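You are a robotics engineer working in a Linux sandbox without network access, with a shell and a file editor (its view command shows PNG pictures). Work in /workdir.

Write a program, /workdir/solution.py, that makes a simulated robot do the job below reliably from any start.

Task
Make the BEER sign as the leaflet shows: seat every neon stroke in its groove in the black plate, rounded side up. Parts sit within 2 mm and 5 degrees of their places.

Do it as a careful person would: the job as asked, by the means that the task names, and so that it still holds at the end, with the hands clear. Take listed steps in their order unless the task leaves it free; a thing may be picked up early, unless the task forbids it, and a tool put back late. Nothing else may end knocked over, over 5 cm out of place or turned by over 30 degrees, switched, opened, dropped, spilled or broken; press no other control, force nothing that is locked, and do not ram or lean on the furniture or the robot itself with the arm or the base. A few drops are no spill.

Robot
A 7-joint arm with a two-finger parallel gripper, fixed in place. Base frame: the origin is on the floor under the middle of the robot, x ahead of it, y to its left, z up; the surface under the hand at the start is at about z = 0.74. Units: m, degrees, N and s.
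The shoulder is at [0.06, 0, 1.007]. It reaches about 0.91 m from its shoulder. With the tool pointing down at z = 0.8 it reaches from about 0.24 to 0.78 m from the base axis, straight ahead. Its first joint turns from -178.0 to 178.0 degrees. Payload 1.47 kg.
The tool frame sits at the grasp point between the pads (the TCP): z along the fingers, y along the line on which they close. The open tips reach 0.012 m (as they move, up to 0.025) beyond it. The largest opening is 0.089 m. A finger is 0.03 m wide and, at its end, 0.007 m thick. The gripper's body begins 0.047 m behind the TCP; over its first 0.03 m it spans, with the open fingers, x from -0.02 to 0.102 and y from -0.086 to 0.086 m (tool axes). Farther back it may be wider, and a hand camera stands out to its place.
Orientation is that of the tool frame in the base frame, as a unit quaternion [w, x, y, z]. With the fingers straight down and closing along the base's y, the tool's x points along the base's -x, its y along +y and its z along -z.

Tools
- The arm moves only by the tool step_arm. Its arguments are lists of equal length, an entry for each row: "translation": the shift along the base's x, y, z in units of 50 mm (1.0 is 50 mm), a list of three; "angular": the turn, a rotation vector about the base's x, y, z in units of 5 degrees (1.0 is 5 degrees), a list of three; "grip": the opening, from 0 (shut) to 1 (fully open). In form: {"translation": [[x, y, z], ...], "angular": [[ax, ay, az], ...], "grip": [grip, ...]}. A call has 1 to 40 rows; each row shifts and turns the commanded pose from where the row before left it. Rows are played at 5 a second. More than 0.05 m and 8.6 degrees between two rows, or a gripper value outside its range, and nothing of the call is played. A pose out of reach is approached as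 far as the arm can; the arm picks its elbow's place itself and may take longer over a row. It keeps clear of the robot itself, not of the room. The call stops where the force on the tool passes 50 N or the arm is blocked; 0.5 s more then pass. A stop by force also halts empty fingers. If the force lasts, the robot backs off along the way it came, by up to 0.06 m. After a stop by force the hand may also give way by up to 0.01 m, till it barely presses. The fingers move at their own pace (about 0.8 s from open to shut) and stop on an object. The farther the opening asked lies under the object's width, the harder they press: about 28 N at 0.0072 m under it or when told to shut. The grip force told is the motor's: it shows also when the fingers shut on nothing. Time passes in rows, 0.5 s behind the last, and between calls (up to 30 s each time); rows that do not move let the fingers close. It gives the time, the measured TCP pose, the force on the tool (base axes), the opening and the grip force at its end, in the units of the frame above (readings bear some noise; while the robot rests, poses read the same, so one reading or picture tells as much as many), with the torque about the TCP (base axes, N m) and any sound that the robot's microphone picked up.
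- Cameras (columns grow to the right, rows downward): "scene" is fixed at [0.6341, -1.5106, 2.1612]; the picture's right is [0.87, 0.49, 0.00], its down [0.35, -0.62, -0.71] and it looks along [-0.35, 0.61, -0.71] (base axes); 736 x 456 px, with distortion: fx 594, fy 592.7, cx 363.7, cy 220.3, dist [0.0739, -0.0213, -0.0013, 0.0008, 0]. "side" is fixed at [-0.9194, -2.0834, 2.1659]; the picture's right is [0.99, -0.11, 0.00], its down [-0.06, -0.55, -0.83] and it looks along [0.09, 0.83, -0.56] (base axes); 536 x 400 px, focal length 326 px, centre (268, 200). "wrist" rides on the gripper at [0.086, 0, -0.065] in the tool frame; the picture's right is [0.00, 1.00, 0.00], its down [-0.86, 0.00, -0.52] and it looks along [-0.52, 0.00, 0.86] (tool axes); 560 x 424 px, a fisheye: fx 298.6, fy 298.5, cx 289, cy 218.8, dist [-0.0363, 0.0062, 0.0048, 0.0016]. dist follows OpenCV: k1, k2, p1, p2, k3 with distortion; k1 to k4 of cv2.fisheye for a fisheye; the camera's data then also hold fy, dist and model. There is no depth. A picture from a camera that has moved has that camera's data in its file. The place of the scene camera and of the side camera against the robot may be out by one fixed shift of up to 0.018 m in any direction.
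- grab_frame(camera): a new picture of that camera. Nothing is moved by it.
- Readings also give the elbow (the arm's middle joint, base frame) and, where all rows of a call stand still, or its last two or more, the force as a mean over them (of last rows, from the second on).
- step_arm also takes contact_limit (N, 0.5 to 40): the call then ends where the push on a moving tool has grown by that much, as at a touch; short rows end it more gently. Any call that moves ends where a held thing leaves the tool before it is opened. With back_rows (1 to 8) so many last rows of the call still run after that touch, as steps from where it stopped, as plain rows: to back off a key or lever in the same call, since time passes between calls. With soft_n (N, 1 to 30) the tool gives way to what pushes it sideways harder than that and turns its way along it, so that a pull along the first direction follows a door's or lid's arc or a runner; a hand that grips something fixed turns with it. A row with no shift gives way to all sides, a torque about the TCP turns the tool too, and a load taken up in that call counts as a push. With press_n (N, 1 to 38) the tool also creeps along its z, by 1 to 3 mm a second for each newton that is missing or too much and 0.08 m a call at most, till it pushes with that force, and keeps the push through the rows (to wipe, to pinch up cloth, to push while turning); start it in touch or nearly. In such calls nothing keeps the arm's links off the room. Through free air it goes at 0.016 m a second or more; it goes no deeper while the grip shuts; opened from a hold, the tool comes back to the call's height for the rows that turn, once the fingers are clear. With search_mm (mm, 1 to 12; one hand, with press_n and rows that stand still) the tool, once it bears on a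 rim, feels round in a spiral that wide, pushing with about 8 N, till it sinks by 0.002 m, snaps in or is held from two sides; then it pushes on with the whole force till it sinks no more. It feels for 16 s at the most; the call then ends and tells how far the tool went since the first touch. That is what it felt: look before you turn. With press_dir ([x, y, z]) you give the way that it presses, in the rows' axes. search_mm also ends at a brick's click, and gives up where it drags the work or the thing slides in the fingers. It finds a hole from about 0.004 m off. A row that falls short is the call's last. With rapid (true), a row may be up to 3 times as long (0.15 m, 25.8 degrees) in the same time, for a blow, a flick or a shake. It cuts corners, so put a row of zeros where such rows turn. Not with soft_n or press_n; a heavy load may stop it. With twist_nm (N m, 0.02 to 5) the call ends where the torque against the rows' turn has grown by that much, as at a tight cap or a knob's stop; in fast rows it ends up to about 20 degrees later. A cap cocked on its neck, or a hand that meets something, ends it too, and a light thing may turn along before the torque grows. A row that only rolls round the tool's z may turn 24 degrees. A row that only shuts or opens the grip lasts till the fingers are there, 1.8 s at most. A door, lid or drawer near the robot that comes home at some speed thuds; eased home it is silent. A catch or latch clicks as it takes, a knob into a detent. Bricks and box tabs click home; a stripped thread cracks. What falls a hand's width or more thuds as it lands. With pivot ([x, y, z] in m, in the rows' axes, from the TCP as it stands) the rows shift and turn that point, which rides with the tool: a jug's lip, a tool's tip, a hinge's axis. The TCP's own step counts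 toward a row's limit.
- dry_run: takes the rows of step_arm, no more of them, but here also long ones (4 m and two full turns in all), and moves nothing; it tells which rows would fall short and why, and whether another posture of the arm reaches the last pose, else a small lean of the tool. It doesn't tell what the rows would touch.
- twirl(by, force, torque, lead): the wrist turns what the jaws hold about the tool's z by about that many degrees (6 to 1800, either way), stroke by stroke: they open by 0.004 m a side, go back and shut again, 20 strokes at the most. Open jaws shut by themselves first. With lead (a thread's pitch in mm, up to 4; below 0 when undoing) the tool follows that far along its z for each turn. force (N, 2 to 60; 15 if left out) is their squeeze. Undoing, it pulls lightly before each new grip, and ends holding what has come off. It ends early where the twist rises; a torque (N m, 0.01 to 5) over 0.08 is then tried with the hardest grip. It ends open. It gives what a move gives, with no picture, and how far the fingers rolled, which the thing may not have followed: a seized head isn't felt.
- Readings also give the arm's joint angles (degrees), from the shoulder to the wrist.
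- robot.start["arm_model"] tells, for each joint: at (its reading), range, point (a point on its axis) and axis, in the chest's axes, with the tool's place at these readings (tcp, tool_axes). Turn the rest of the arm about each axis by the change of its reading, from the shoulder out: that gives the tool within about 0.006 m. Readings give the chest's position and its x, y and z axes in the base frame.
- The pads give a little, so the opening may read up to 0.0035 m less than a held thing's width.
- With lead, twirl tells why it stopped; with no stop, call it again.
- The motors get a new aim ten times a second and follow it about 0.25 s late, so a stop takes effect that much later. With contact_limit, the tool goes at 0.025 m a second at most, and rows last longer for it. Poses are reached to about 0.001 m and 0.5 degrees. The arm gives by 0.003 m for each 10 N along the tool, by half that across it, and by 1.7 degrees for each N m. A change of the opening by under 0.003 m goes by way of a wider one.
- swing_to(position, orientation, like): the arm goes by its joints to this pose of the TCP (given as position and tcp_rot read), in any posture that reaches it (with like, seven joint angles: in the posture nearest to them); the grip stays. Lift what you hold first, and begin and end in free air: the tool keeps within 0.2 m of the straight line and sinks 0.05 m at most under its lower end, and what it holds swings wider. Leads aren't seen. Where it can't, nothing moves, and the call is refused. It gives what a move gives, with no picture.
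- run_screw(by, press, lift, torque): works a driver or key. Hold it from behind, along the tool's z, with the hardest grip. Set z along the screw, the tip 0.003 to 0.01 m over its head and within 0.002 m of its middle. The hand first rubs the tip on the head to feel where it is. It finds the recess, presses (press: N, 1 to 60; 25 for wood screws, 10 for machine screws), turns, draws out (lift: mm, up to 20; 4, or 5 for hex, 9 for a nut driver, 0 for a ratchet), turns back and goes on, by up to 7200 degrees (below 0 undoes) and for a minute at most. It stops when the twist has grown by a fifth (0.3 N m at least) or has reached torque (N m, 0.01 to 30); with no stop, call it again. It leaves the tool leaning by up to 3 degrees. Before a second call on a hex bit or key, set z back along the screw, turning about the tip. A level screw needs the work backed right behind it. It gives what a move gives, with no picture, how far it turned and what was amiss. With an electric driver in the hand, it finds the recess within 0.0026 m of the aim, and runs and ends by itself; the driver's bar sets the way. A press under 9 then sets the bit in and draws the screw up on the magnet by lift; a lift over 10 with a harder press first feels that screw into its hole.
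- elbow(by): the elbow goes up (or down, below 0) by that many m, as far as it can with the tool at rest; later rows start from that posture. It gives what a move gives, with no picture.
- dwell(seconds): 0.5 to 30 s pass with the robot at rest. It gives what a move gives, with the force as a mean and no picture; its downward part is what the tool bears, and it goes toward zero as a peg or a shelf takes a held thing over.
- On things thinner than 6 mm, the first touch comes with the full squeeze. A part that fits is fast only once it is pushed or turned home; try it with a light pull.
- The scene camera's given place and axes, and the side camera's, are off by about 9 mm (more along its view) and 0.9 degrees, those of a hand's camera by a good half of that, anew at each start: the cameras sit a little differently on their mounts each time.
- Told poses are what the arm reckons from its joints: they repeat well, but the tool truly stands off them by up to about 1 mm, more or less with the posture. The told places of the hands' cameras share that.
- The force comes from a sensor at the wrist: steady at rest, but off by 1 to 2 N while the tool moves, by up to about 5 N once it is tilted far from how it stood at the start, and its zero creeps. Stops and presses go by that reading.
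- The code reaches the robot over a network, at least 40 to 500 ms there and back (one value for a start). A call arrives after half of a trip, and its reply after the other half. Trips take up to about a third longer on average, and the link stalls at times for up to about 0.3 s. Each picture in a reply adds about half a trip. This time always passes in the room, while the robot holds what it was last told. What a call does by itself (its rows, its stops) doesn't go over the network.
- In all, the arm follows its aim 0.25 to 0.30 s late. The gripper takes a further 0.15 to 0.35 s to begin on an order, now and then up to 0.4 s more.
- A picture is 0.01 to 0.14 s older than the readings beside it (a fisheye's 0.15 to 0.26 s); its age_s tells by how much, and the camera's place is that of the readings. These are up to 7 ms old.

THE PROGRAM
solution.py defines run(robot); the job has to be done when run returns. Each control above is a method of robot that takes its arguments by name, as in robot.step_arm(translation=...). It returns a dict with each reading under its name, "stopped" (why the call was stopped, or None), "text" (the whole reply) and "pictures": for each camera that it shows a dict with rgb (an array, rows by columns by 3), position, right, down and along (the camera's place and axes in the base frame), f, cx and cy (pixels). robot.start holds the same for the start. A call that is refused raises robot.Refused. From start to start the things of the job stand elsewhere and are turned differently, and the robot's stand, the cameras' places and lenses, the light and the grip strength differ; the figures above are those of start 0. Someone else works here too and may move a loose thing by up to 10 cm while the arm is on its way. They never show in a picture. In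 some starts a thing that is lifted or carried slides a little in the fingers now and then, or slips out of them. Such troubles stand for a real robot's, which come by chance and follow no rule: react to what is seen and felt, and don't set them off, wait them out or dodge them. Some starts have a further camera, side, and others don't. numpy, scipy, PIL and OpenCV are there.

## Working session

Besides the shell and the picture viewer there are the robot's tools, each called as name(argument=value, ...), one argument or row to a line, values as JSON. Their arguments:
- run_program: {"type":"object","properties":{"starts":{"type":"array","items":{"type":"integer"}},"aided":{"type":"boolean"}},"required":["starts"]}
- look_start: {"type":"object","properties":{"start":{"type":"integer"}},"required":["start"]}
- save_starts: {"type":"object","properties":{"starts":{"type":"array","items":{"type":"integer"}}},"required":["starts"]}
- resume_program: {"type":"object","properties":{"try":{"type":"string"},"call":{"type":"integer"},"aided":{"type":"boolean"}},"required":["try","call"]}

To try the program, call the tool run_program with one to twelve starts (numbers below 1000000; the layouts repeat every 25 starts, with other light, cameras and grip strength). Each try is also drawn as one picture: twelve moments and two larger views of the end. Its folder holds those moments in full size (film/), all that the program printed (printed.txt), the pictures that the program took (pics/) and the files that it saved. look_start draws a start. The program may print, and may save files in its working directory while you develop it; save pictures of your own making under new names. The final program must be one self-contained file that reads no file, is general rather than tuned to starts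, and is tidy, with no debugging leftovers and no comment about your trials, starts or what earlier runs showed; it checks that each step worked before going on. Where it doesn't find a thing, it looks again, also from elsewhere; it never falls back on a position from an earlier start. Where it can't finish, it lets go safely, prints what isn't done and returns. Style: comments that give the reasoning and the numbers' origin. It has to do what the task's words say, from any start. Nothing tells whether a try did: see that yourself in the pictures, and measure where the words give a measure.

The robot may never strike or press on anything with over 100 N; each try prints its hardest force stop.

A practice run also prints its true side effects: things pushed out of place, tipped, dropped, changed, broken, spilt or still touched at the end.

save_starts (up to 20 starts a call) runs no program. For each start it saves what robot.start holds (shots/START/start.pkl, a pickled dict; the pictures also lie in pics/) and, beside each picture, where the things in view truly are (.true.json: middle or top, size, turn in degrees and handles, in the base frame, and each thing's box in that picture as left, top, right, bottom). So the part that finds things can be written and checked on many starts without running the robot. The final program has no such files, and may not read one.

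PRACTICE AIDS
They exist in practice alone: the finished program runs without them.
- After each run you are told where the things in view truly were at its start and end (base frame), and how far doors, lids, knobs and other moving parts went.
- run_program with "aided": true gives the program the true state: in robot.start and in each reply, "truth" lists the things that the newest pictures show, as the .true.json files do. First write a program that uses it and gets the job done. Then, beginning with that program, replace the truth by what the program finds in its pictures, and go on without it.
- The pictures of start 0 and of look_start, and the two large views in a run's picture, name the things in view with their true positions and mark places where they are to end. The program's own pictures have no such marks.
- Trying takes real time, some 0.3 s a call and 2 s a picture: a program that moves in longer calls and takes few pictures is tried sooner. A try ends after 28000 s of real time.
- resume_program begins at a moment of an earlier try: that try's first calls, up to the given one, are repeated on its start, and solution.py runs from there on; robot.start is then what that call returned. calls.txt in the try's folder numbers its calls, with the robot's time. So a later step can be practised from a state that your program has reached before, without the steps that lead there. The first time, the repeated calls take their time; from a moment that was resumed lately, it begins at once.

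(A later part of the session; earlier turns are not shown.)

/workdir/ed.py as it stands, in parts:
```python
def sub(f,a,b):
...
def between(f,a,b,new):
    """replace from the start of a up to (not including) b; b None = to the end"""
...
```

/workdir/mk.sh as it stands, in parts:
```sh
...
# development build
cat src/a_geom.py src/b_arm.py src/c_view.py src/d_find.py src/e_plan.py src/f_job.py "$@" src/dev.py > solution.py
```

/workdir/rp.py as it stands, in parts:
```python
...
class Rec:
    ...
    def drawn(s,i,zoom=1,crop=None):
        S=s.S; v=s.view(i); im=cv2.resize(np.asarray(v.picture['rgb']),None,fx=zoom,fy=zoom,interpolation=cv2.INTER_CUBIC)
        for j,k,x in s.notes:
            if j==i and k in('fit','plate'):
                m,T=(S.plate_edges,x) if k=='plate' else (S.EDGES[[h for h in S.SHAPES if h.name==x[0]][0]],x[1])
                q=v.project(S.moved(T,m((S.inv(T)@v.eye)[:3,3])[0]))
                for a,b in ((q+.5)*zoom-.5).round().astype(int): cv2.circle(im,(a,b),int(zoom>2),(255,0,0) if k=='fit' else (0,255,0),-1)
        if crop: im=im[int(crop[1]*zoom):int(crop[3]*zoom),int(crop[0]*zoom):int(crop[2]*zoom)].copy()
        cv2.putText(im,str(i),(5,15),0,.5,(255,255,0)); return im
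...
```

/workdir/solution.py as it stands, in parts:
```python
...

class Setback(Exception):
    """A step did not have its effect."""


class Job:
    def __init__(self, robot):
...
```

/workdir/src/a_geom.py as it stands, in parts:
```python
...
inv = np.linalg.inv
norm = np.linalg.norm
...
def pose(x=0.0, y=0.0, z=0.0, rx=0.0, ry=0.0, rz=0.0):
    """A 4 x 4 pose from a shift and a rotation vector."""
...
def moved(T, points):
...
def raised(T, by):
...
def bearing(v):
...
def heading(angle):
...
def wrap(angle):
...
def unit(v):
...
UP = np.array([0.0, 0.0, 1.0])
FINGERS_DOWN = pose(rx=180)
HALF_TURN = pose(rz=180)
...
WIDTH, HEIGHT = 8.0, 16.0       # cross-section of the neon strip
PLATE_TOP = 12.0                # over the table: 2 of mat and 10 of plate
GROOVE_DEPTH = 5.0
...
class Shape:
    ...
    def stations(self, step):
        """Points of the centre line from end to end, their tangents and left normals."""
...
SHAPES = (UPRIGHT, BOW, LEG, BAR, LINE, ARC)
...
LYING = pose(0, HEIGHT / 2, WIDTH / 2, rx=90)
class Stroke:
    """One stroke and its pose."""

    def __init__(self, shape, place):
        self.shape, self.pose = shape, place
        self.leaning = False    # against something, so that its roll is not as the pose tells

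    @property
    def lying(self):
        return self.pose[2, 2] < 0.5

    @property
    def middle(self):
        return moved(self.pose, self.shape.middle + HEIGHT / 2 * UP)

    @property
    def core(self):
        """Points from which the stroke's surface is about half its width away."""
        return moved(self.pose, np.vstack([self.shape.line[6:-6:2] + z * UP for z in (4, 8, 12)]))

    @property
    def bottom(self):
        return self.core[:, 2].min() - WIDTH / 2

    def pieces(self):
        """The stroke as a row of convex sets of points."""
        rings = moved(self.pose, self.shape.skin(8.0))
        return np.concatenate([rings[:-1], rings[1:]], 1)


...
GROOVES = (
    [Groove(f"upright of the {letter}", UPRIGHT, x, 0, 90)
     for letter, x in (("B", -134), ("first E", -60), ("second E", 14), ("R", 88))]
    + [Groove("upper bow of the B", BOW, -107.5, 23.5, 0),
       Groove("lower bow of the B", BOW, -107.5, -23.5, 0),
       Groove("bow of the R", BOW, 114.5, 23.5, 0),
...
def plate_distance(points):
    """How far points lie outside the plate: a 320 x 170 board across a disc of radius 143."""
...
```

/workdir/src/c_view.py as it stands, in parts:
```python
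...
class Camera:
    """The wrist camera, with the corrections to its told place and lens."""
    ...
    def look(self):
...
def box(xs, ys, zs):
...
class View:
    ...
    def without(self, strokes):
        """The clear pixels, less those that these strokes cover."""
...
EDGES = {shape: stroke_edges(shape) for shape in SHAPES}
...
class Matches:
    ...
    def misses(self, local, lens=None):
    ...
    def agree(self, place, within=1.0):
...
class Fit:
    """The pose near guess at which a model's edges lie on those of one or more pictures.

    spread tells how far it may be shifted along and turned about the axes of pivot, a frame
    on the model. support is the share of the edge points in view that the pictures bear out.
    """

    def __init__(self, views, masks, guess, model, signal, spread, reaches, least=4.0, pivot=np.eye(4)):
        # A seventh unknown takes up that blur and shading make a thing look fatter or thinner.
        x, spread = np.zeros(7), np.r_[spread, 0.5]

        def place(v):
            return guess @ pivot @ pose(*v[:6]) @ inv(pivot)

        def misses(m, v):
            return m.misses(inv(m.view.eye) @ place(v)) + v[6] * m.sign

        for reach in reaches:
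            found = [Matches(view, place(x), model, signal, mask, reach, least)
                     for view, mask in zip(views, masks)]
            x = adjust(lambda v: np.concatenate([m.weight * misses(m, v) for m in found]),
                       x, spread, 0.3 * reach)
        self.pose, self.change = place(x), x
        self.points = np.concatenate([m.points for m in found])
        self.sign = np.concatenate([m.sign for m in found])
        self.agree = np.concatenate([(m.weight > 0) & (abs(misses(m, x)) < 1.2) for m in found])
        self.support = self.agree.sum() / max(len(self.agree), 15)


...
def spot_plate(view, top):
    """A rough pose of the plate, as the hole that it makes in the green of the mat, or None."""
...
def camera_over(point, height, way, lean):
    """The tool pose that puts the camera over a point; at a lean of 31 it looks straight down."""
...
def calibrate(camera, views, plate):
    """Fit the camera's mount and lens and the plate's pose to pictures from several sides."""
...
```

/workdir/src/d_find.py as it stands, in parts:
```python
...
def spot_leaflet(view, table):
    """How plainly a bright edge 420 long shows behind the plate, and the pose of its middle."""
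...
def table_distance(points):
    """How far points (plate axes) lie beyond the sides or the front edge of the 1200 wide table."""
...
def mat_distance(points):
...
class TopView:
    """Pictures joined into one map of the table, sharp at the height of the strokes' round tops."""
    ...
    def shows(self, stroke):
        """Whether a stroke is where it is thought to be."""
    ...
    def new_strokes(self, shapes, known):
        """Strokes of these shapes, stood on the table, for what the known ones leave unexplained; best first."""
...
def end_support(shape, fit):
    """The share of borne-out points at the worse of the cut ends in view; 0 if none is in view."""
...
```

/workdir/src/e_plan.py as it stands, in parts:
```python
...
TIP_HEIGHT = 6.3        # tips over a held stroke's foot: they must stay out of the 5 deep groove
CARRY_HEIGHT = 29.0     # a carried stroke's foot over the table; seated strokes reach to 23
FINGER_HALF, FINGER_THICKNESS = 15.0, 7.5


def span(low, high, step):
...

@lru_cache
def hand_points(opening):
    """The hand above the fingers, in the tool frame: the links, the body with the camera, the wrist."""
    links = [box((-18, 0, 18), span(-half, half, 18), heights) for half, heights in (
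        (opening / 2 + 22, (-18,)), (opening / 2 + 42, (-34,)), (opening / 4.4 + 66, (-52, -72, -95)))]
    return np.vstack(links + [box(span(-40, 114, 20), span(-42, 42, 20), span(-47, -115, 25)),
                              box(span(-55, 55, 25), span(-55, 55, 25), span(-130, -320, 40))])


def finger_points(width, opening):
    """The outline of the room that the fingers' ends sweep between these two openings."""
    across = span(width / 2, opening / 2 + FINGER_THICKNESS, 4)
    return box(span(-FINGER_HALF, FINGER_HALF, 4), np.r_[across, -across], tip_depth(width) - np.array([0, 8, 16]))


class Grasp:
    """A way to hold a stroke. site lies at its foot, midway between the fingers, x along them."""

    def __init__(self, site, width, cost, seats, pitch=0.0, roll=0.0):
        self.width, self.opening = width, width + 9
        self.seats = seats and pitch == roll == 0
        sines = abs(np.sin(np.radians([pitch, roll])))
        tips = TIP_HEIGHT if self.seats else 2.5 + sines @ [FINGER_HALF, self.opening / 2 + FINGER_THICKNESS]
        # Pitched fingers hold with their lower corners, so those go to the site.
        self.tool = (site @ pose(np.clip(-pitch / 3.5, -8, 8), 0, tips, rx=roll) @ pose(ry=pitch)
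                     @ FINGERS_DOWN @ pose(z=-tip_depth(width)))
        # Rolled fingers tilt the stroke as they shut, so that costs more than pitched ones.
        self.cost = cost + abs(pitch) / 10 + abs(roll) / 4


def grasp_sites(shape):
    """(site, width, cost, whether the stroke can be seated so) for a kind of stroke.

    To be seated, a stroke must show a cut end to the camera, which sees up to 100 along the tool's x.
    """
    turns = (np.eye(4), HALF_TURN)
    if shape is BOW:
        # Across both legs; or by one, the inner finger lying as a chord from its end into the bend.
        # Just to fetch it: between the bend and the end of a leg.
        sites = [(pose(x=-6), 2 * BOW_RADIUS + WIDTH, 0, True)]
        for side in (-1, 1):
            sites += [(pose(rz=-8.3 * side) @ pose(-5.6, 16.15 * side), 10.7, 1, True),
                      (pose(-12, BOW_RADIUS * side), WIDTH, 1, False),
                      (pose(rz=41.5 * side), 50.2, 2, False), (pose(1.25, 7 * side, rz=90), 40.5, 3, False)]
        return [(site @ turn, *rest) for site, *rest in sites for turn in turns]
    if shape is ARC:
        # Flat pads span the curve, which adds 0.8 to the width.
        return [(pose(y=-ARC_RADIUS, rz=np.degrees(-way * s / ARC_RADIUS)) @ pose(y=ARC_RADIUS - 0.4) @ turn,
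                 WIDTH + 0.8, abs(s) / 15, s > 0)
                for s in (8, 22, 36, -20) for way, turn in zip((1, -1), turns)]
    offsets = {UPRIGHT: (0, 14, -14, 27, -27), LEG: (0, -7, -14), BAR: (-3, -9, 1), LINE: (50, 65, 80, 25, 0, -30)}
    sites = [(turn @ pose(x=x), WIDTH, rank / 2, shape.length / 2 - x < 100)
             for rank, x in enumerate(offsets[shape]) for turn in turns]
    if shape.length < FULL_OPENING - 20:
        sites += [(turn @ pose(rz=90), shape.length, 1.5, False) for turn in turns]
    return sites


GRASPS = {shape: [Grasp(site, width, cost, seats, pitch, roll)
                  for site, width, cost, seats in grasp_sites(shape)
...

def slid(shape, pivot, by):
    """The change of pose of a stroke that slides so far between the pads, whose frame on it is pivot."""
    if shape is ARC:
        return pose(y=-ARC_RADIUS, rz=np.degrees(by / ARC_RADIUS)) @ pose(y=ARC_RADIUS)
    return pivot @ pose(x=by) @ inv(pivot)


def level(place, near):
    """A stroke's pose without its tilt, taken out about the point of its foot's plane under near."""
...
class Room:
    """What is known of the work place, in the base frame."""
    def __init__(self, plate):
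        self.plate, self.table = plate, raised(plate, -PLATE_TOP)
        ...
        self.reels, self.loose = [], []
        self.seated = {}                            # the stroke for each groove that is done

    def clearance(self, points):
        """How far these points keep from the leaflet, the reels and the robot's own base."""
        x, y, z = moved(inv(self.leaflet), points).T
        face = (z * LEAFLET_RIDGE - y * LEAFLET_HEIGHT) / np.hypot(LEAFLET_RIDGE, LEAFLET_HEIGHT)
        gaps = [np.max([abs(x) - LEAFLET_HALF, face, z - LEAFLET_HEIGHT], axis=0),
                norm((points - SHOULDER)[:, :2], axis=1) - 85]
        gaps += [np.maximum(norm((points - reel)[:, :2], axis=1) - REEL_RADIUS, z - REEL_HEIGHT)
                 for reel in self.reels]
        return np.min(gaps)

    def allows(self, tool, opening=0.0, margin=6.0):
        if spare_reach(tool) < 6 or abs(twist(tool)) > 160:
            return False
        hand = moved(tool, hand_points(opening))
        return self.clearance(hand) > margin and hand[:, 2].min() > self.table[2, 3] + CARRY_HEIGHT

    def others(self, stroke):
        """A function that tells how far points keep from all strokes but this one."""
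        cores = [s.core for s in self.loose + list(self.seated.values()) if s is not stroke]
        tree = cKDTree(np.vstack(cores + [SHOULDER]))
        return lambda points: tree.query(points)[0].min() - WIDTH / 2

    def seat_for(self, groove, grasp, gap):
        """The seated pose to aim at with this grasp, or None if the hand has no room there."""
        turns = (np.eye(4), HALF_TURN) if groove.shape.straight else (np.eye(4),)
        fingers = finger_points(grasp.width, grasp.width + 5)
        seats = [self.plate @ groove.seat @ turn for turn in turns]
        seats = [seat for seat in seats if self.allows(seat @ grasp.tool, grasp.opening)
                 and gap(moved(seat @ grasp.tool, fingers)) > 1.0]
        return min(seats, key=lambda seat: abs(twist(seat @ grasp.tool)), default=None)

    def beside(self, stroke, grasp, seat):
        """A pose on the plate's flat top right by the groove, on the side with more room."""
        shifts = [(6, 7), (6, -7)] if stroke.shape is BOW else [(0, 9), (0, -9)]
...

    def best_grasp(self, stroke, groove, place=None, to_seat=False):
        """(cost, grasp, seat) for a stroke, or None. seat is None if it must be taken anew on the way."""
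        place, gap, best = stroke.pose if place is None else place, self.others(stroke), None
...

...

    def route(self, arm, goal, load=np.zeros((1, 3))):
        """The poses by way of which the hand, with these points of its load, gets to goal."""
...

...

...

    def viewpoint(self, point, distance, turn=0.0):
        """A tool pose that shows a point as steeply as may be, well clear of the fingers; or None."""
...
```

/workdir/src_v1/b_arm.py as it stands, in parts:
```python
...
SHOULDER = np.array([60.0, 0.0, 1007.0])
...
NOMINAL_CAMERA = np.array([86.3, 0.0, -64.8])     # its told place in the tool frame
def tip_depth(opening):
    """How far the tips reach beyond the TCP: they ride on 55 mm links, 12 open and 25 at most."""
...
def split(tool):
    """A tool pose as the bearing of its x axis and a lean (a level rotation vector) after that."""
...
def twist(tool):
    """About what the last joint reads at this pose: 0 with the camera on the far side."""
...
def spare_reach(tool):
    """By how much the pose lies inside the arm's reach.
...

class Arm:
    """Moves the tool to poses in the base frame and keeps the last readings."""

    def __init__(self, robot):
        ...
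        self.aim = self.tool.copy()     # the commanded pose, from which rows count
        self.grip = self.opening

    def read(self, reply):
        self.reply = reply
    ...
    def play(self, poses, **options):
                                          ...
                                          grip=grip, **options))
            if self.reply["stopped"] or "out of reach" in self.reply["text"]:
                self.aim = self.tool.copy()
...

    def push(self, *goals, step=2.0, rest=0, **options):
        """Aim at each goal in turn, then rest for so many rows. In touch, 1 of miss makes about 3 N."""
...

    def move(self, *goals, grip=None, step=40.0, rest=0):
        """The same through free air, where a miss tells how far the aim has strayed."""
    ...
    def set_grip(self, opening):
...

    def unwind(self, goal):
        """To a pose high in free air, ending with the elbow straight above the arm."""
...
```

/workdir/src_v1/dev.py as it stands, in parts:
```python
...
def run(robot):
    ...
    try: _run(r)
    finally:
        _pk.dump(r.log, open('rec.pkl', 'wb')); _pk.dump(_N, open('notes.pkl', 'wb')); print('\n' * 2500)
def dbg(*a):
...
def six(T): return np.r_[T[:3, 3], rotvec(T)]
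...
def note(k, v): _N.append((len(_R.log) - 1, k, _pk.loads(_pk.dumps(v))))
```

```bash
cd /workdir && python3 - <<'E'
from ed import *
sub('a_geom.py','''        self.leaning = False    # against something, so that its roll is not as the pose tells
''','''        self.support = 1.0      # the share of its outline that can be made out where it is
''')
sub('a_geom.py','''    @property
    def middle(self):
        return moved(self.pose, self.shape.middle + HEIGHT / 2 * UP)
''','''    @property
    def posture(self):
        """Its pose in a frame on the ground under its middle."""
        return LYING if self.lying else pose(*-self.shape.middle)

    @property
    def middle(self):
        return moved(self.pose, self.shape.middle + HEIGHT / 2 * UP)
''')
# arm
sub('b_arm.py','''class Arm:''','''class Setback(Exception):
    """A step did not have its effect."""


class Arm:''')
sub('b_arm.py','''        self.grip = self.opening
''','''        self.grip = self.opening
        self.holding = False
''')
between('b_arm.py','''            if self.reply["stopped"] or''','''    def push(''','''            stopped = self.reply["stopped"] or "out of reach" in self.reply["text"]
            slipped = self.holding and (self.opening < 4 or "left the tool" in self.reply["text"])
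            if stopped or slipped:
                self.aim = self.tool.copy()
                if slipped:
                    self.holding = False
                    raise Setback("the stroke slipped out of the fingers")
                return False
        self.aim = poses[-1].copy()
        return True

''')
sub('c_view.py','''        self.agree = np.concatenate([(m.weight > 0) & (abs(misses(m, x)) < 1.2) for m in found])
        self.support = self.agree.sum() / max(len(self.agree), 15)
''','''        weight = np.concatenate([m.weight for m in found])
        miss = np.concatenate([misses(m, x) for m in found])
        self.agree = (weight > 0) & (abs(miss) < 1.2)
        self.support = self.agree.sum() / max(len(miss), 15)
        self.merit = (weight / (1 + (miss / 0.5) ** 2)).sum() / max(len(miss), 15)
''')
sub('c_view.py','''        self.sign = np.concatenate([m.sign for m in found])
''','')
sub('c_view.py','''that the pictures bear out.
''','''that the pictures bear out;
    merit also counts how plainly and how closely they do.
''')
s=open('src/d_find.py').read()
open('src/d_find.py','w').write(s+'''

def fit_plate(view, guesses, strokes):
    """The best fit of the plate, level and up to 8 from one of these poses."""
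    mask, best = view.without(strokes), None
    for guess in guesses:
        for shift in box((0, 4, -4), (0, 4, -4), (0,)):
            fit = Fit([view], [mask], guess @ pose(*shift), plate_edges, "white", (2, 2, 0.3, 0.1, 0.1, 0.7), (5, 3, 2))
            if best is None or fit.support > best.support + 0.05:
                best = fit
            if best.support > 0.8:      # a true fit has 0.7 to 1, a false one about 0.3
                return best
    return best


def squared(shape, place):
    """A straight stroke's pose, rolled about its middle to stand or, from 25 degrees on, to lie."""
    if not shape.straight:
        return place
    along, top = place[:3, 0], place[:3, 2]
    side = unit(np.cross(UP, along))
    frame = pose(*moved(place, HEIGHT / 2 * UP))
    frame[:3, :3] = np.c_[along, side, np.cross(along, side)]
    if top @ frame[:3, 2] > np.cos(np.radians(25)):
        return frame @ pose(z=-HEIGHT / 2)
    return frame @ pose(z=-WIDTH / 2, rz=180 * (top @ side > 0)) @ LYING


def fit_stroke(views, stroke, room):
    """The stroke near this one, however it has come to rest, from pictures of several sides; or None."""
    shape, gap, fits = stroke.shape, room.others(stroke), []
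    ground = pose(*stroke.middle[:2], room.table[2, 3], rz=bearing(stroke.pose[:3, 0]))
    postures = [pose(*-shape.middle)] + shape.straight * [LYING, HALF_TURN @ LYING]
    masks, pivot = [view.clear for view in views], pose(*shape.middle[:2], HEIGHT / 2)
    # On the table, the plate or other strokes, or from one to the other.
    for height in (0, 6, 12, 18, 24):
        for posture in postures:
            fit = Fit(views, masks, raised(ground, height) @ posture, EDGES[shape], shape.colour,
                      (5, 5, 5, 10, 10, 8), (10, 7, 4, 3, 2), 2.0, pivot)
            core = Stroke(shape, fit.pose).core
            if gap(core) > 0 and room.headroom(core) > -3:
                fits.append(fit)
    best = max(fits, key=lambda fit: fit.merit, default=None)
    dbg('inspect', shape.name, sorted({(round(f.merit, 2).item(), round(np.degrees(np.arcsin((inv(ground) @ f.pose)[1, 2])) / 10) * 10) for f in fits})[::-1][:6])
    if best is None or best.support < 0.45:
        return None
    note('fit3', (shape.name, best.pose))
    found = Stroke(shape, squared(shape, best.pose))
    found.support = Fit(views, masks, found.pose, EDGES[shape], shape.colour, [0.1] * 6, (2,), 2.0, pivot).support
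    dbg('  at', found.middle, 'lying' * int(found.lying), 'axis', found.pose[:3, 0], best.support, found.support, truth(found))
    return found
''')
between('e_plan.py','class Grasp:','def grasp_sites','''class Grasp:
    """A way to hold a stroke. site lies on the ground, midway between the fingers, x along them."""

    def __init__(self, site, width, cost, seats, pitch=0.0, roll=0.0, tips=None, play=9.0):
        self.width, self.opening = width, width + play
        self.seats = seats and pitch == roll == 0 and tips is None
        # Rolled fingers tilt the stroke as they shut, so that costs more than pitched ones.
        self.cost = cost + abs(pitch) / 10 + abs(roll) / 4 + (tips or 0) + (9 - play) + 10 * (not self.seats)
        if tips is None:
            sines = abs(np.sin(np.radians([pitch, roll])))
            tips = TIP_HEIGHT if self.seats else 2.0 + sines @ [FINGER_HALF, self.opening / 2 + FINGER_THICKNESS]
        # Pitched fingers hold with their lower corners, so those go to the site.
        self.tool = (site @ pose(np.clip(-pitch / 3.5, -8, 8), 0, tips, rx=roll) @ pose(ry=pitch)
                     @ FINGERS_DOWN @ pose(z=-tip_depth(width)))


''')
between('e_plan.py','GRASPS = {','def slid','''@lru_cache
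def grasps(shape, lying):
    """All ways to hold a stroke, the best first. Leaning adds reach; high tips and little play need less room."""
    sites = grasp_sites(shape)
    if lying:
        sites = [(inv(LYING) @ site, max(width, HEIGHT), cost, False) for site, width, cost, _ in sites]
    ways = []
    for site in sites:
        width = site[1]
        ways += [Grasp(*site, pitch, roll) for pitch in ([0] if 10 < width < 12 else range(-40, 41, 8))
                 for roll in ((0, 7, -7, 14, -14) if width < 10 else (0,))]
        ways += [Grasp(*site, tips=tips, play=4.0) for tips in ((None, 4.0) if lying else (None, 9.0, 12.5))]
    return sorted(ways, key=lambda grasp: grasp.cost)


''')
between('e_plan.py','        self.seated = {}','    def clearance','''        self.seated = {}                            # the stroke for each groove that is done
        self.tried = []                             # grasps that did not do for the present groove

    @property
    def strokes(self):
        return self.loose + list(self.seated.values())

    def follow_plate(self, plate, near):
        """The plate lies loose on its mat: take its new pose if it has clearly moved near this point."""
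        change = inv(self.plate) @ plate
        change = self.plate @ pose(*change[:2, 3], rz=bearing(change[:3, 0])) @ inv(self.plate)
        points = near + box((-30, 30), (-30, 30), (0,))
        if norm(moved(change, points) - points, axis=1).max() > 1.5:
            dbg('!! plate moved', six(inv(self.plate) @ plate))
            self.plate = change @ self.plate
            for stroke in self.seated.values():
                stroke.pose = change @ stroke.pose

    def on_plate(self, stroke):
        return plate_distance(moved(inv(self.plate), stroke.core)).min() < WIDTH / 2

    def headroom(self, points):
        """How far these points keep over the table, the mat and the plate."""
        local = moved(inv(self.table), points)
        ground = np.where(plate_distance(moved(inv(self.plate), points)) < 1, PLATE_TOP, 2 * (mat_distance(local) < 0))
        return (local[:, 2] - ground).min()

    def is_bare(self, points, gap, margin):
        """Whether these points are over the bare table and keep a margin from other strokes."""
        local = moved(inv(self.table), points)
        return (mat_distance(local).min() > 8 and table_distance(local).max() < -25
                and plate_distance(moved(inv(self.plate), points)).min() > 8
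                and gap(points) > margin and self.clearance(points) > 15)

''')
sub('e_plan.py','for s in self.loose + list(self.seated.values()) if','for s in self.strokes if')
between('e_plan.py','    def best_grasp','    def route','''    def best_grasp(self, stroke, groove, gap, to_seat=False):
        """(cost, grasp, seat) for a stroke, or None. seat is None if it must be taken anew on the way."""
        best = None
        for grasp in grasps(stroke.shape, stroke.lying):
            if (best and grasp.cost > best[0]) or (to_seat and not grasp.seats):
                break
            tool = stroke.pose @ grasp.tool
            if not self.allows(tool, grasp.opening):
                continue
            fingers = moved(tool, finger_points(grasp.width, grasp.opening))
            room = gap(fingers)
            if room < 0.7 or self.headroom(fingers) < 0.3:
                continue
            seat = self.seat_for(groove, grasp, gap) if grasp.seats else None
            cost = (grasp.cost + 10 * (grasp.seats and seat is None) + (twist(tool) / 130) ** 2
                    + max(0.0, 4 - room) + 2 * self.tried.count(grasp))
            if not (to_seat and seat is None) and not (best and cost > best[0]):
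                best = (cost, grasp, seat)
        return best

    def righting_tool(self, stroke, gap, margin=3.0):
        """The tool with its tips on the table and one pad 3 from a lying stroke's round side; or None."""
        ground = pose(*stroke.middle[:2], self.table[2, 3], rz=bearing(stroke.pose[:3, 0]))
        half = stroke.shape.length / 2
        swept = np.r_[box((-15, 0, 15), span(-19, 46, 5), (4,)), box(span(-half, half, 5), (-8, 0, 8, 16, 22), (4,))]
        tools = [ground @ pose(0, RIGHTING_OPENING / 2 - HEIGHT / 2 - 3, tip_depth(RIGHTING_OPENING), rz=turn)
                 @ FINGERS_DOWN for turn in (0, 180)]
        tools = [tool for tool in tools if self.allows(tool, RIGHTING_OPENING, 20) and spare_reach(tool) > 20]
        if not self.is_bare(moved(ground, swept), gap, margin):
            return None
        return min(tools, key=lambda tool: abs(twist(tool)), default=None)

    def free_spot(self, stroke, grasp, groove):
        """A bare place on the table to set a held stroke down, where it can then be stood up or taken to be seated."""
        spots = moved(self.table, box(span(-520, 520, 25), span(-160, 200, 25), (0,)))
        spots = spots[np.argsort(norm(spots - stroke.middle, axis=1) + 1.5 * norm(spots - self.plate[:3, 3], axis=1))]
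        gap, fingers = self.others(stroke), moved(grasp.tool, finger_points(grasp.width, grasp.opening))
        own = np.r_[stroke.shape.line[::8], fingers[::5]]
        if stroke.lying:    # room to either side, as it may turn over when let go
            own = np.r_[own + 50 * UP, own, own - 40 * UP]
        for margin in (22, 8):
            for spot in spots:
                for turn in (0, 30, -30, 60, -60, 90, -90, 135, -135, 180):
                    there = Stroke(stroke.shape, pose(*spot, rz=bearing(stroke.pose[:3, 0]) + turn) @ stroke.posture)
                    if not (self.is_bare(moved(there.pose, own), gap, margin)
                            and self.allows(there.pose @ grasp.tool, grasp.opening)):
                        continue
                    plan = self.righting_tool(there, gap, margin) if stroke.lying else self.best_grasp(there, groove, gap, True)
                    if plan is not None:
                        return there.pose
        return None

    def way_out(self, stroke, groove):
        """The shortest shift that takes a hemmed-in stroke to where the fingers have room; or None."""
        gap, core = self.others(stroke), stroke.core
        least, lowest = min(gap(core), WIDTH / 2) - 1, min(self.headroom(core), WIDTH / 2) - 1
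        ways = [heading(bearing(stroke.pose[:3, 0]) + turn) for turn in (0, 180, 90, -90, 30, -30, 150, -150, 60, -60, 120, -120)]
        for length in range(4, 61, 4):
            ways = [way for way in ways if gap(core + length * way) > least and self.headroom(core + length * way) > lowest
                    and table_distance(moved(inv(self.table), stroke.middle + length * way)) < -10]
            for way in ways:
                if self.best_grasp(Stroke(stroke.shape, pose(*length * way) @ stroke.pose), groove, gap):
                    return (length + 3) * way
        return None

    def fingertips_on(self, point, way, near):
        """The tool with its shut tips on a point, turned little from the pose near; or None."""
        tools = [pose(*(point + tip_depth(0) * UP), rz=way + turn) @ FINGERS_DOWN for turn in (0, 180, 90, -90)]
        along, across = ([tool for tool in part if self.allows(tool)] for part in (tools[:2], tools[2:]))
        return min(along or across, key=lambda tool: abs(twist(tool) - twist(near)), default=None)

''')
between('e_plan.py','    def viewpoint',None,'''    def viewpoint(self, point, distance, turn=0.0, slant=0.0):
        """A tool pose that shows a point clear of the fingers, at about this slant from straight down; or None."""
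        way = bearing(point - SHOULDER) + turn
        for more in (0, 10, -10, -20, 20, -30, 30, -40, 40):
            # The middle of the picture's free part lies 15 off the tool's z, towards the fingers.
            tool = pose(rz=way) @ pose(ry=min(slant - 15 - more, 25)) @ FINGERS_DOWN
            tool[:3, 3] = point - moved(tool, NOMINAL_CAMERA + distance * pose(ry=-15)[:3, 2])
            if self.allows(tool, margin=25):
                return tool
        return None
''')
sub('e_plan.py','FINGER_HALF, FINGER_THICKNESS = 15.0, 7.5\n','FINGER_HALF, FINGER_THICKNESS = 15.0, 7.5\nRIGHTING_OPENING = 34.0 # leaves a lying stroke room to turn up between the fingers\n')
E
cat > src/f_job.py <<'E'


# ---------------------------------------------------------------------------
# The job
# ---------------------------------------------------------------------------

TABLE_HEIGHT = 740.0    # as told; the plate's top is then seen and felt
TRIES = 12              # for each groove; fetching or standing up a stroke counts as one

# Places on the table (plate axes) whose pictures from 320 away cover all of it steeply.
SURVEY = ((-240, 200), (-470, 200), (-470, -80), (-240, -80), (0, -110),
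          (240, -80), (470, -80), (470, 200), (240, 200))


class Job:
    def __init__(self, robot):
        self.robot, self.arm = robot, Arm(robot)
        self.camera = Camera(self.arm)
        self.room = None
        self.held = None        # the pose of the held stroke in the tool frame
        self.surveys = 0

    # Moving

    def go(self, goal, load=np.zeros((1, 3)), **options):
        """To goal, round the leaflet; two rows of rest let the picture catch up."""
        if not self.arm.move(*self.room.route(self.arm, goal, load), rest=2, **options):
            raise Setback("the arm did not get there")

    def touch(self, goal, force):
        """Straight to goal until the push has grown by force; how far over goal that ended."""
        self.arm.push(goal, contact_limit=force)
        return self.over(goal)

    def over(self, goal):
        return self.arm.tool[2, 3] - goal[2, 3]

    def lean(self, depth):
        """Aim so far under where the tool is, which sets how hard it bears down."""
        self.arm.push(raised(self.arm.aim, self.over(self.arm.aim) - depth), rest=1)

    def release(self, opening):
        """Open the fingers and draw them up clear of all strokes."""
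        arm = self.arm
        arm.holding = False
        arm.set_grip(opening)
        if arm.opening < opening - 2:
            arm.set_grip(opening)
        tips = arm.tool[2, 3] - tip_depth(0) - self.room.table[2, 3]
        arm.move(raised(arm.aim, max(CARRY_HEIGHT + 5 - tips, 20)), step=10)

    def let_go(self):
        """After a setback: lower what is still held until it stands, and free the hand."""
        if self.arm.holding:
            self.arm.holding = False
            self.touch(raised(self.arm.aim, -60), 4)
        self.release(self.arm.opening + 4)

    # Looking

    def look_at(self, point, distance, turn=0.0, slant=0.0):
        """A list with a picture of the point; an empty one if the hand has no room to take it."""
        tool = self.room.viewpoint(point, distance, turn, slant)
        if tool is None:
            return []
        self.go(tool, grip=0)
        return [self.camera.look()]

    def sight_plate(self):
        """Rough poses of the plate: from the start's picture, then from looks all over the front."""
        top = TABLE_HEIGHT + PLATE_TOP
        yield spot_plate(self.camera.view(self.robot.start["pictures"]["wrist"]), top)
        for way in (0, 50, -50, 100, -100):
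            self.arm.face(way)
            yield spot_plate(self.camera.look(), top)

    def find_plate(self):
        """Find the plate and, on it, the camera's true mount."""
        arm, camera = self.arm, self.camera
        for plate in self.sight_plate():
            if plate is None:
                continue
            way = bearing(plate[:3, 3] - SHOULDER)
            arm.face(way)
            arm.move(camera_over(plate[:3, 3], 300, way, 25), grip=0, rest=6)
            views = [camera.look()]
            plate = spot_plate(views[0], plate[2, 3])
            if plate is None:
                continue
            middle = plate[:3, 3]
            way = bearing(middle - SHOULDER)
            # Turned and leaned far enough to tell the mount's errors from the plate's pose.
            for turn, out, height, lean in ((0, 30, 140, 0), (-90, 0, 220, 25), (-110, 40, 130, 0),
                                            (90, 0, 220, 25), (110, 40, 130, 0), (60, 110, 190, -15)):
                arm.move(camera_over(middle + out * heading(way + turn), height, way + turn, lean), rest=2)
                views.append(camera.look())
            plate, support = calibrate(camera, views, plate)
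            dbg('cal', six(plate), support, six(camera.mount), camera.lens)
            if support > 0.55:      # a true fit has about 0.9
                break
        else:
            raise Setback("the black plate was not found")
        # Pictures from above leave the height open by about 1, so feel it on the flat between line and arc.
        felt = []
        for y in (97, -97):
            tool = Room(plate).fingertips_on(moved(plate, [0, y, 0]), bearing(plate[:3, 0]), arm.aim)
            if tool is not None:
                arm.move(raised(tool, 25), raised(tool, 6))
                felt.append(self.touch(raised(tool, -8), 4) - 8)
                arm.move(raised(tool, 35))
        dbg('felt', np.array(felt))
        rise = np.mean([height for height in felt if abs(height) < 4] or [0])
        camera.mount = inv(views[1].told) @ raised(views[1].eye, rise)
        self.room = Room(raised(plate, rise))
        note('cal', (self.room.plate, camera.mount, camera.lens, None))

    def find_leaflet(self):
        """The pictures taken to find the leaflet, which the hand must keep off."""
        room, views = self.room, []
        for x in (0, -120, 120):
            for view in self.look_at(moved(room.table, [x, 170, 0]), 320):
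                views.append(view)
                score, leaflet = spot_leaflet(view, room.table)
                dbg('leaflet', score, six(inv(room.table) @ leaflet))
                if score > 15:      # its edge scores 30 to 40
                    room.leaflet = leaflet
                    return views
        return views

    def inspect(self, stroke):
        """The stroke as it shows close up, from above and from both sides; or None."""
        across = bearing(stroke.pose[:3, 0]) + 90 - bearing(stroke.middle - SHOULDER)
        left, right = sorted(np.clip(wrap(across + turn), -140, 140) for turn in (0, 180))
        views = [view for turn, slant in ((left, 35), ((left + right) / 2, 10), (right, 35))
                 for view in self.look_at(stroke.middle, 160 + stroke.shape.length / 6, turn, slant)]
        return fit_stroke(views, stroke, self.room) if views else None

    def check_seated(self, top):
        """Take strokes off the done list that a close look does not find in their grooves either."""
        for groove, stroke in list(self.room.seated.items()):
            if not top.shows(stroke):
                seen = self.inspect(stroke)
                if seen is None or norm(seen.middle - stroke.middle) > 2.5:
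                    del self.room.seated[groove]

    def survey(self):
        """Look over the whole table and bring all that is known of it up to date."""
        room = self.room
        views = self.look_at(room.plate[:3, 3], 300)
        if views and self.surveys:
            rough = spot_plate(views[0], room.plate[2, 3])
            guesses = [room.plate] + ([] if rough is None else [rough, rough @ HALF_TURN])
            fit = fit_plate(views[0], guesses, room.strokes)
            dbg('plate', fit.support, six(inv(room.plate) @ fit.pose))
            if fit.support > 0.5:
                room.follow_plate(fit.pose, room.plate[:3, 3])
        views += self.find_leaflet()
        for x, y in SURVEY:
            views += self.look_at(moved(room.table, [x, y, 0]), 320)
        top = TopView(views, room)
        cv2.imwrite('top%d.png' % len(_R.log), top.rgb[::-1, :, ::-1].clip(0, 255).astype(np.uint8))  # dbg
        room.reels, room.loose = top.reels, [stroke for stroke in room.loose if top.shows(stroke)]
        self.check_seated(top)
        missing = [groove.shape for groove in GROOVES]
        for stroke in room.strokes:
            missing.remove(stroke.shape)
        for stroke in top.new_strokes(missing, room.strokes):
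            # The kit is laid out standing; what turns up later may have fallen.
            if stroke.shape in missing and (self.surveys or room.headroom(stroke.core) < 3):
                stroke = self.inspect(stroke)
            if stroke and stroke.shape in missing:
                missing.remove(stroke.shape)
                room.loose.append(stroke)
        self.surveys += 1
        dbg('survey', len(views), 'missing', [s.name for s in missing])

    def find_in_hand(self, view, shape, guess, slack):
        """Where the held stroke is. The pads fix its side and its way, but it may slide and roll in them."""
        pivot = inv(guess) @ view.tool @ pose(z=21)
        spread = (2, 0.7, 0.05, 3, 0.2, 0.3) if shape.straight else (2, 1, 0.05, 0.2, 0.2, 2)
        fits = {slide: Fit([view], [view.clear], guess @ slid(shape, pivot, slide), EDGES[shape], shape.colour,
                           spread, (4, 3, 2), pivot=pivot) for slide in range(-slack, slack + 1, 2)}
        # Only some 15 points on a cut end tell of a slide, so a long one needs several of them.
        return fits[max(fits, key=lambda slide: -(~fits[slide].agree).sum() - 0.4 * abs(slide))]

    # Handling

    def pick(self, stroke, grasp):
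        arm, shape = self.arm, stroke.shape
        self.go(stroke.pose @ grasp.tool @ pose(z=-45), grip=grasp.opening)
        view = self.camera.look()
        fit = Fit([view], [view.clear], stroke.pose, EDGES[shape], shape.colour,
                  (4, 4, 0.05, 0.05, 0.05, 6), (8, 5, 3, 2), 2.0, inv(stroke.posture))
        dbg(' look', fit.change[[0, 1, 5, 6]], fit.support, end_support(shape, fit))
        note('fit', (shape.name, fit.pose))
        if fit.support < 0.5 * stroke.support:
            raise Setback("the stroke is not where it was")
        if not self.room.on_plate(stroke):      # there, one picture may mistake a neighbour's edges
            stroke.pose = fit.pose
        tool = stroke.pose @ grasp.tool
        arm.move(raised(tool, 17))
        if self.touch(tool, 5) > 2.5:
            raise Setback("the fingers met something")
        arm.set_grip(max(0.0, grasp.width - 16))
        dbg(' grip', arm.opening, grasp.width, six(inv(tool) @ arm.tool))
        # A stroke that leans on another is taken for a lying one, and is narrower.
        if not (6 if stroke.lying else grasp.width - 3) < arm.opening < grasp.width + 3:
            raise Setback("the fingers did not shut on the stroke")
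        # The pads centre the stroke sideways; along them it stays where it stood.
        short = (inv(tool) @ arm.tool)[:3, 3]
        self.held, arm.holding = inv(tool @ pose(short[0], 0, short[2])) @ stroke.pose, True

    def carry(self, stroke, place):
        """Lift the held stroke and take it over a place; a long one higher, as its ends may sag."""
        arm, shape = self.arm, stroke.shape
        height = self.room.table[2, 3] + CARRY_HEIGHT + shape.length / 40
        arm.move(raised(arm.aim, max(height - Stroke(shape, arm.tool @ self.held).bottom, 5)), step=10)
        self.go(raised(place, height - Stroke(shape, place).bottom) @ inv(self.held),
                moved(self.held, shape.line[::10]), step=20)

    def set_aside(self, stroke, grasp, groove):
        """Set the held stroke down on a free part of the table, or else where it came from."""
        spot = self.room.free_spot(stroke, grasp, groove)
        stroke = Stroke(stroke.shape, stroke.pose if spot is None else spot)
        self.carry(stroke, stroke.pose)
        tool = stroke.pose @ inv(self.held)
        dbg(' aside', moved(inv(self.room.table), stroke.middle))
        self.touch(raised(tool, -6), 4)
        self.release(grasp.width + 9)
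        return stroke

    def stand_up(self, stroke, tool):
        """Tip a lying stroke on to its foot: one pad rubs its round side upwards."""
        arm, towards_foot = self.arm, heading(bearing(stroke.pose[:3, 0]) + 90)
        self.go(raised(tool, 45), grip=RIGHTING_OPENING)
        arm.move(raised(tool, 14))
        table = self.touch(raised(tool, -5), 4) - 5
        dbg(' stand up', table)
        if table > 3:
            raise Setback("the fingers met something")
        # The pad first pushes it straight, then follows the round side, which comes 1 nearer for
        # each 2 that it rises; the tip leaves it as it falls on to its foot.
        arm.move(*[pose(*(ahead * towards_foot + (table + up) * UP)) @ tool
                   for ahead, up in ((0, 0.8), (6, 0.8), (14, 17), (14, 35))], step=3)

    def drag(self, stroke, shift):
        """Draw a stroke along under the shut fingertips, which grip it better than the ground does."""
        top = stroke.middle + (WIDTH if stroke.lying else HEIGHT) / 2 * UP
        if not stroke.shape.straight:
            top = moved(stroke.pose, stroke.shape.curve(np.zeros(1))[0] + HEIGHT * UP)
        tool = self.room.fingertips_on(top, bearing(stroke.pose[:3, 0]), self.arm.aim)
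        if tool is None or shift is None:
            raise Setback("the fingers have no room at the stroke")
        self.go(raised(tool, 35), grip=0)
        self.touch(raised(tool, -5), 3)
        dbg(' drag', shift, self.over(tool))
        self.lean(0.8)
        self.arm.push(pose(*shift) @ self.arm.aim, step=3, contact_limit=6)
        self.arm.move(raised(self.arm.aim, 35))

    def steer(self, goal, ends):
        """Come down to goal until the stroke's ends lie true: the joints' friction leaves up to 1 each time."""
        for attempt in range(6):
            self.arm.move(raised(goal, 2), goal, step=3)
            miss = (moved(self.arm.tool, ends) - moved(goal, ends))[:, :2]
            if norm(miss, axis=1).max() < 0.3 + 0.06 * attempt + norm(ends, axis=1).max() / 600:
                break

    def take_aim(self, stroke, grasp, seat):
        """The tool pose that seats the held stroke (seat is in the plate's frame); or None.

        The stroke is stood on the plate beside its groove. That levels it in the fingers, and one
        picture then shows both at the same depth, so the camera's errors cancel.
        """
        arm, room, shape = self.arm, self.room, stroke.shape
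        rest = room.beside(stroke, grasp, room.plate @ seat) @ inv(self.held)
        arm.move(raised(rest, arm.aim[2, 3] - rest[2, 3]))
        arm.push(raised(rest, -3), step=4, contact_limit=14)
        self.lean(1.0)
        if self.over(rest) > 4:     # it stands on something, or the pads hold little more than its round top
            dbg('!! rest high', self.over(rest))
            return None
        view = self.camera.look()
        plate = fit_plate(view, [room.plate], [Stroke(shape, view.tool @ self.held), *room.strokes])
        if plate.support < 0.4:
            dbg('!! plate lost', plate.support)
            return None
        guess = level(inv(plate.pose) @ view.tool @ self.held, moved(inv(plate.pose), view.tool[:3, 3]))
        fit = self.find_in_hand(view, shape, plate.pose @ raised(guess, -guess[2, 3]), 8)
        dbg(' rest', self.over(rest), arm.force[2], six(inv(view.tool @ self.held) @ fit.pose)[[0, 1, 5]], fit.support, end_support(shape, fit), 'plate', six(inv(room.plate) @ plate.pose)[[0, 1, 2, 5]], plate.support)
        note('fit', (shape.name, fit.pose)); note('plate', plate.pose)
        self.held = inv(view.tool) @ level(fit.pose, view.tool[:3, 3])
        room.follow_plate(plate.pose, view.tool[:3, 3])
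        return plate.pose @ seat @ inv(self.held)

    def push_in(self, stroke, goal):
        """Push the held stroke into its groove; True if it went down to the floor.

        No push is much over 10 N, as the plate starts to slide on its mat from about 20.
        """
        arm, ends = self.arm, moved(self.held, stroke.shape.line[[0, -1]])
        def err(): return (moved(inv(goal @ self.held) @ arm.tool, ends) - stroke.shape.line[[0, -1]]).ravel()[[0, 1, 4]].round(1), round(float(self.over(goal)), 1), arm.force.round()  # dbg
        arm.move(raised(arm.aim, 4))
        self.steer(raised(goal, GROOVE_DEPTH + 1.5), ends)
        arm.push(raised(goal, 1.8))
        dbg(' push', *err())
        if self.over(goal) > 3.2:
            # It is on the rim: rub it lengthways, sideways and round until its lead-in catches.
            turn = np.degrees(2.0 / norm(ends, axis=1).max())
            shifts = [pose(x=2), pose(x=-2), pose(y=1.5), pose(y=-1.5), pose(rz=turn), pose(rz=-turn), pose()]
            top = self.over(goal) - 1.5
            arm.push(*[raised(goal @ shift, top - k / 6) for k, shift in enumerate(shifts)], step=1.5)
            dbg(' wiggle', *err())
            if self.over(goal) > 3.2:
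                return False
        self.touch(raised(goal, -3), 12)
        dbg(' home', *err())
        return self.over(goal) < 1.2

    def seat(self, stroke, grasp, seat):
        """Carry the held stroke to its seat and leave it there. False if it is still in the hand."""
        room, shape = self.room, stroke.shape
        self.carry(stroke, seat)
        seat = inv(room.plate) @ seat
        # Before coming down among the others: has it slid in the fingers, has the plate moved?
        view = self.camera.look()
        fit = self.find_in_hand(view, shape, view.tool @ self.held, 12)
        plate = fit_plate(view, [room.plate], [Stroke(shape, fit.pose), *room.strokes])
        dbg(' hand', six(inv(view.tool @ self.held) @ fit.pose)[[0, 1, 3, 5]], fit.support, end_support(shape, fit), 'plate', plate.support)
        note('fit', (shape.name, fit.pose)); note('plate', plate.pose)
        if fit.support < 0.25 or plate.support < 0.4:
            return False
        self.held = inv(view.tool) @ level(fit.pose, view.tool[:3, 3])
        room.follow_plate(plate.pose, view.tool[:3, 3])
        for _ in range(3):
            goal = self.take_aim(stroke, grasp, seat)
            if goal is None:
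                break
            if self.push_in(stroke, goal):
                self.lean(0.3)
                self.release(grasp.width + 5)
                stroke.pose = room.plate @ seat
                return True
            self.arm.move(raised(goal, GROOVE_DEPTH + 8), step=10)
        return False

    def press(self, stroke):
        """Press a stroke home with the shut fingertips, and feel that it is down at both ends."""
        arm, shape = self.arm, stroke.shape
        centre, along, _ = shape.stations(1.0)
        for i in ([len(centre) // 2] if shape.length < 60 else [14, -15]):
            tool = self.room.fingertips_on(moved(stroke.pose, centre[i] + HEIGHT * UP),
                                           bearing(stroke.pose[:3, :3] @ along[i]), arm.aim)
            if tool is None:
                continue
            arm.move(raised(tool, 9), grip=0, rest=3)
            height = self.touch(raised(tool, -7), 8) - 7
            arm.move(raised(tool, 10))
            dbg(' press', np.array([height]))
            # A seated stroke feels some 0.4 low, as the pads give; one on the rim 3 to 5 high.
            if not -1.8 < height < 1.2:
                raise Setback("the stroke is not down in its groove")

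    # The order of work

    def fill(self, groove):
        """One step towards filling a groove: seat a stroke in it, or make one ready for that."""
        room = self.room
        # Whatever has come to lie on the plate is in the way, and goes first.
        strokes = [s for s in room.loose if room.on_plate(s)][:1] or [s for s in room.loose if s.shape is groove.shape]
        if not strokes:
            raise Setback("no stroke for it is in sight")
        own = next(g for g in [groove, *GROOVES] if g.shape is strokes[0].shape and g not in room.seated)
        plans = {stroke: room.best_grasp(stroke, own, room.others(stroke)) or (np.inf, None, None) for stroke in strokes}
        stroke = min(plans, key=lambda s: plans[s][0])
        _, grasp, seat = plans[stroke]
        dbg(groove.name, 'cost', plans[stroke][0], 'at', moved(inv(room.table), stroke.middle).round(), *(('lean', split(stroke.pose @ grasp.tool)[1][:2].round(), 'w', grasp.width) if grasp else ()))
        room.loose.remove(stroke)       # after a setback it has to be found anew
        room.tried.append(grasp)
        righting = room.righting_tool(stroke, room.others(stroke)) if stroke.lying else None
        if righting is not None:
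            self.stand_up(stroke, righting)
        elif grasp is None:
            self.drag(stroke, room.way_out(stroke, own))
        else:
            self.pick(stroke, grasp)
            if seat is None or own is not groove:
                stroke = self.set_aside(stroke, grasp, own)
            elif self.seat(stroke, grasp, seat):
                self.press(stroke)
                room.seated[groove], room.tried = stroke, []
                return
            else:
                self.set_aside(stroke, grasp, own)
                raise Setback("the stroke did not go in")
        if stroke.lying or grasp is None:
            stroke = self.inspect(stroke)
            if stroke is None:
                raise Setback("the stroke is not where it was put")
        room.loose.append(stroke)

    def work(self):
        self.find_plate()
        room, known = self.room, False
        for _ in range(2):      # a second round for what the last look finds amiss
            for groove in GROOVES:
                for _ in range(TRIES):
                    if groove in room.seated:
                        break
                    try:
                        if not known:
                            self.survey()
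                        known = True
                        keep(self)  # dbg
                        self.fill(groove)
                    except Setback as setback:
                        dbg('SETBACK', setback)
                        print(f"{groove.name}: {setback}; looking again")
                        self.let_go()
                        keep(self)  # dbg
                        known = False
            views = [view for x in (-80, 80) for view in self.look_at(moved(room.plate, [x, 0, 0]), 320)]
            self.check_seated(TopView(views, room))
            if len(room.seated) == len(GROOVES):
                return
            known = False


def run(robot):
    job = Job(robot)
    try:
        job.work()
    except (Setback, robot.Refused) as trouble:
        print(f"Stopped: {trouble}")
        if job.room:
            job.let_go()
    left = [groove.name for groove in GROOVES if not job.room or groove not in job.room.seated]
    print("Not done: " + ", ".join(left) if left else "All 18 strokes are seated.")
E
python3 - <<'E'
from ed import *
between('b_arm.py','    def unwind',None,'''    def face(self, way):
        """Hold the hand high in free air on this bearing, with the elbow straight above the arm."""
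        goal = pose(*(SHOULDER + 330 * heading(way)), rz=way) @ FINGERS_DOWN
        try:
            self.read(self.robot.swing_to(
                position=(goal[:3, 3] / 1000).tolist(),
                orientation=np.roll(Rotation.from_matrix(goal[:3, :3]).as_quat(), 1).tolist(),
                like=[float(way), 0, 0, 120, 0, 60, 0]))
            self.aim = self.tool.copy()
        except self.robot.Refused:
            self.move(goal, rest=2)


''')
s=open('src/dev.py').read()
s=s.replace("    finally:\n","    except Exception: print('[9999] !! CRASH', _tb.format_exc().replace('\\n', '\\n[9999] !! '))\n    finally:\n")
s+='''def keep(job):
    r = job.room; f = lambda s: (s.shape.name, s.pose, s.support)
    note('state', (r.plate, r.table, r.leaflet, r.reels, [f(s) for s in r.loose], {g.name: f(s) for g, s in r.seated.items()},
                   job.camera.mount, job.camera.lens, job.camera.turns[:20], job.camera.shifts[:20]))
def restore(job, st):
    def f(x):
        s = Stroke([h for h in SHAPES if h.name == x[0]][0], x[1]); s.support = x[2]; return s
    r = job.room = Room(st[0]); r.table, r.leaflet, r.reels = st[1:4]; r.loose = [f(x) for x in st[4]]
    r.seated = {g: f(st[5][g.name]) for g in GROOVES if g.name in st[5]}
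    c = job.camera; c.mount, c.lens, c.turns, c.shifts = st[6:]; job.surveys = 1
    note('cal', (r.plate, c.mount, c.lens, None))
def truth(stroke):
    for l in _R.log[::-1]:
        if l[0] == 'grab_frame':
            t = [t for t in l[2].get('truth', []) if stroke.shape.name in t['name']]
            t = min(t, key=lambda t: norm(1000 * np.array(t['centre']) - stroke.middle), default=None)
            return t and ('true', t['centre'], t['yaw'], t['tilt'])
'''
open('src/dev.py','w').write(s)
s=open('rp.py').read()
s=s.replace("if j==i and k in('fit','plate'):","if (j==i and k in('fit','plate')) or (k=='fit3' and 0<=j-i<=5):").replace("if k=='fit' else","if k!='plate' else")
open('rp.py','w').write(s)
E
./mk.sh; python3 -m pyflakes solution.py 2>/dev/null | head; python3 -c "import solution"
```

```text
(no output)
```

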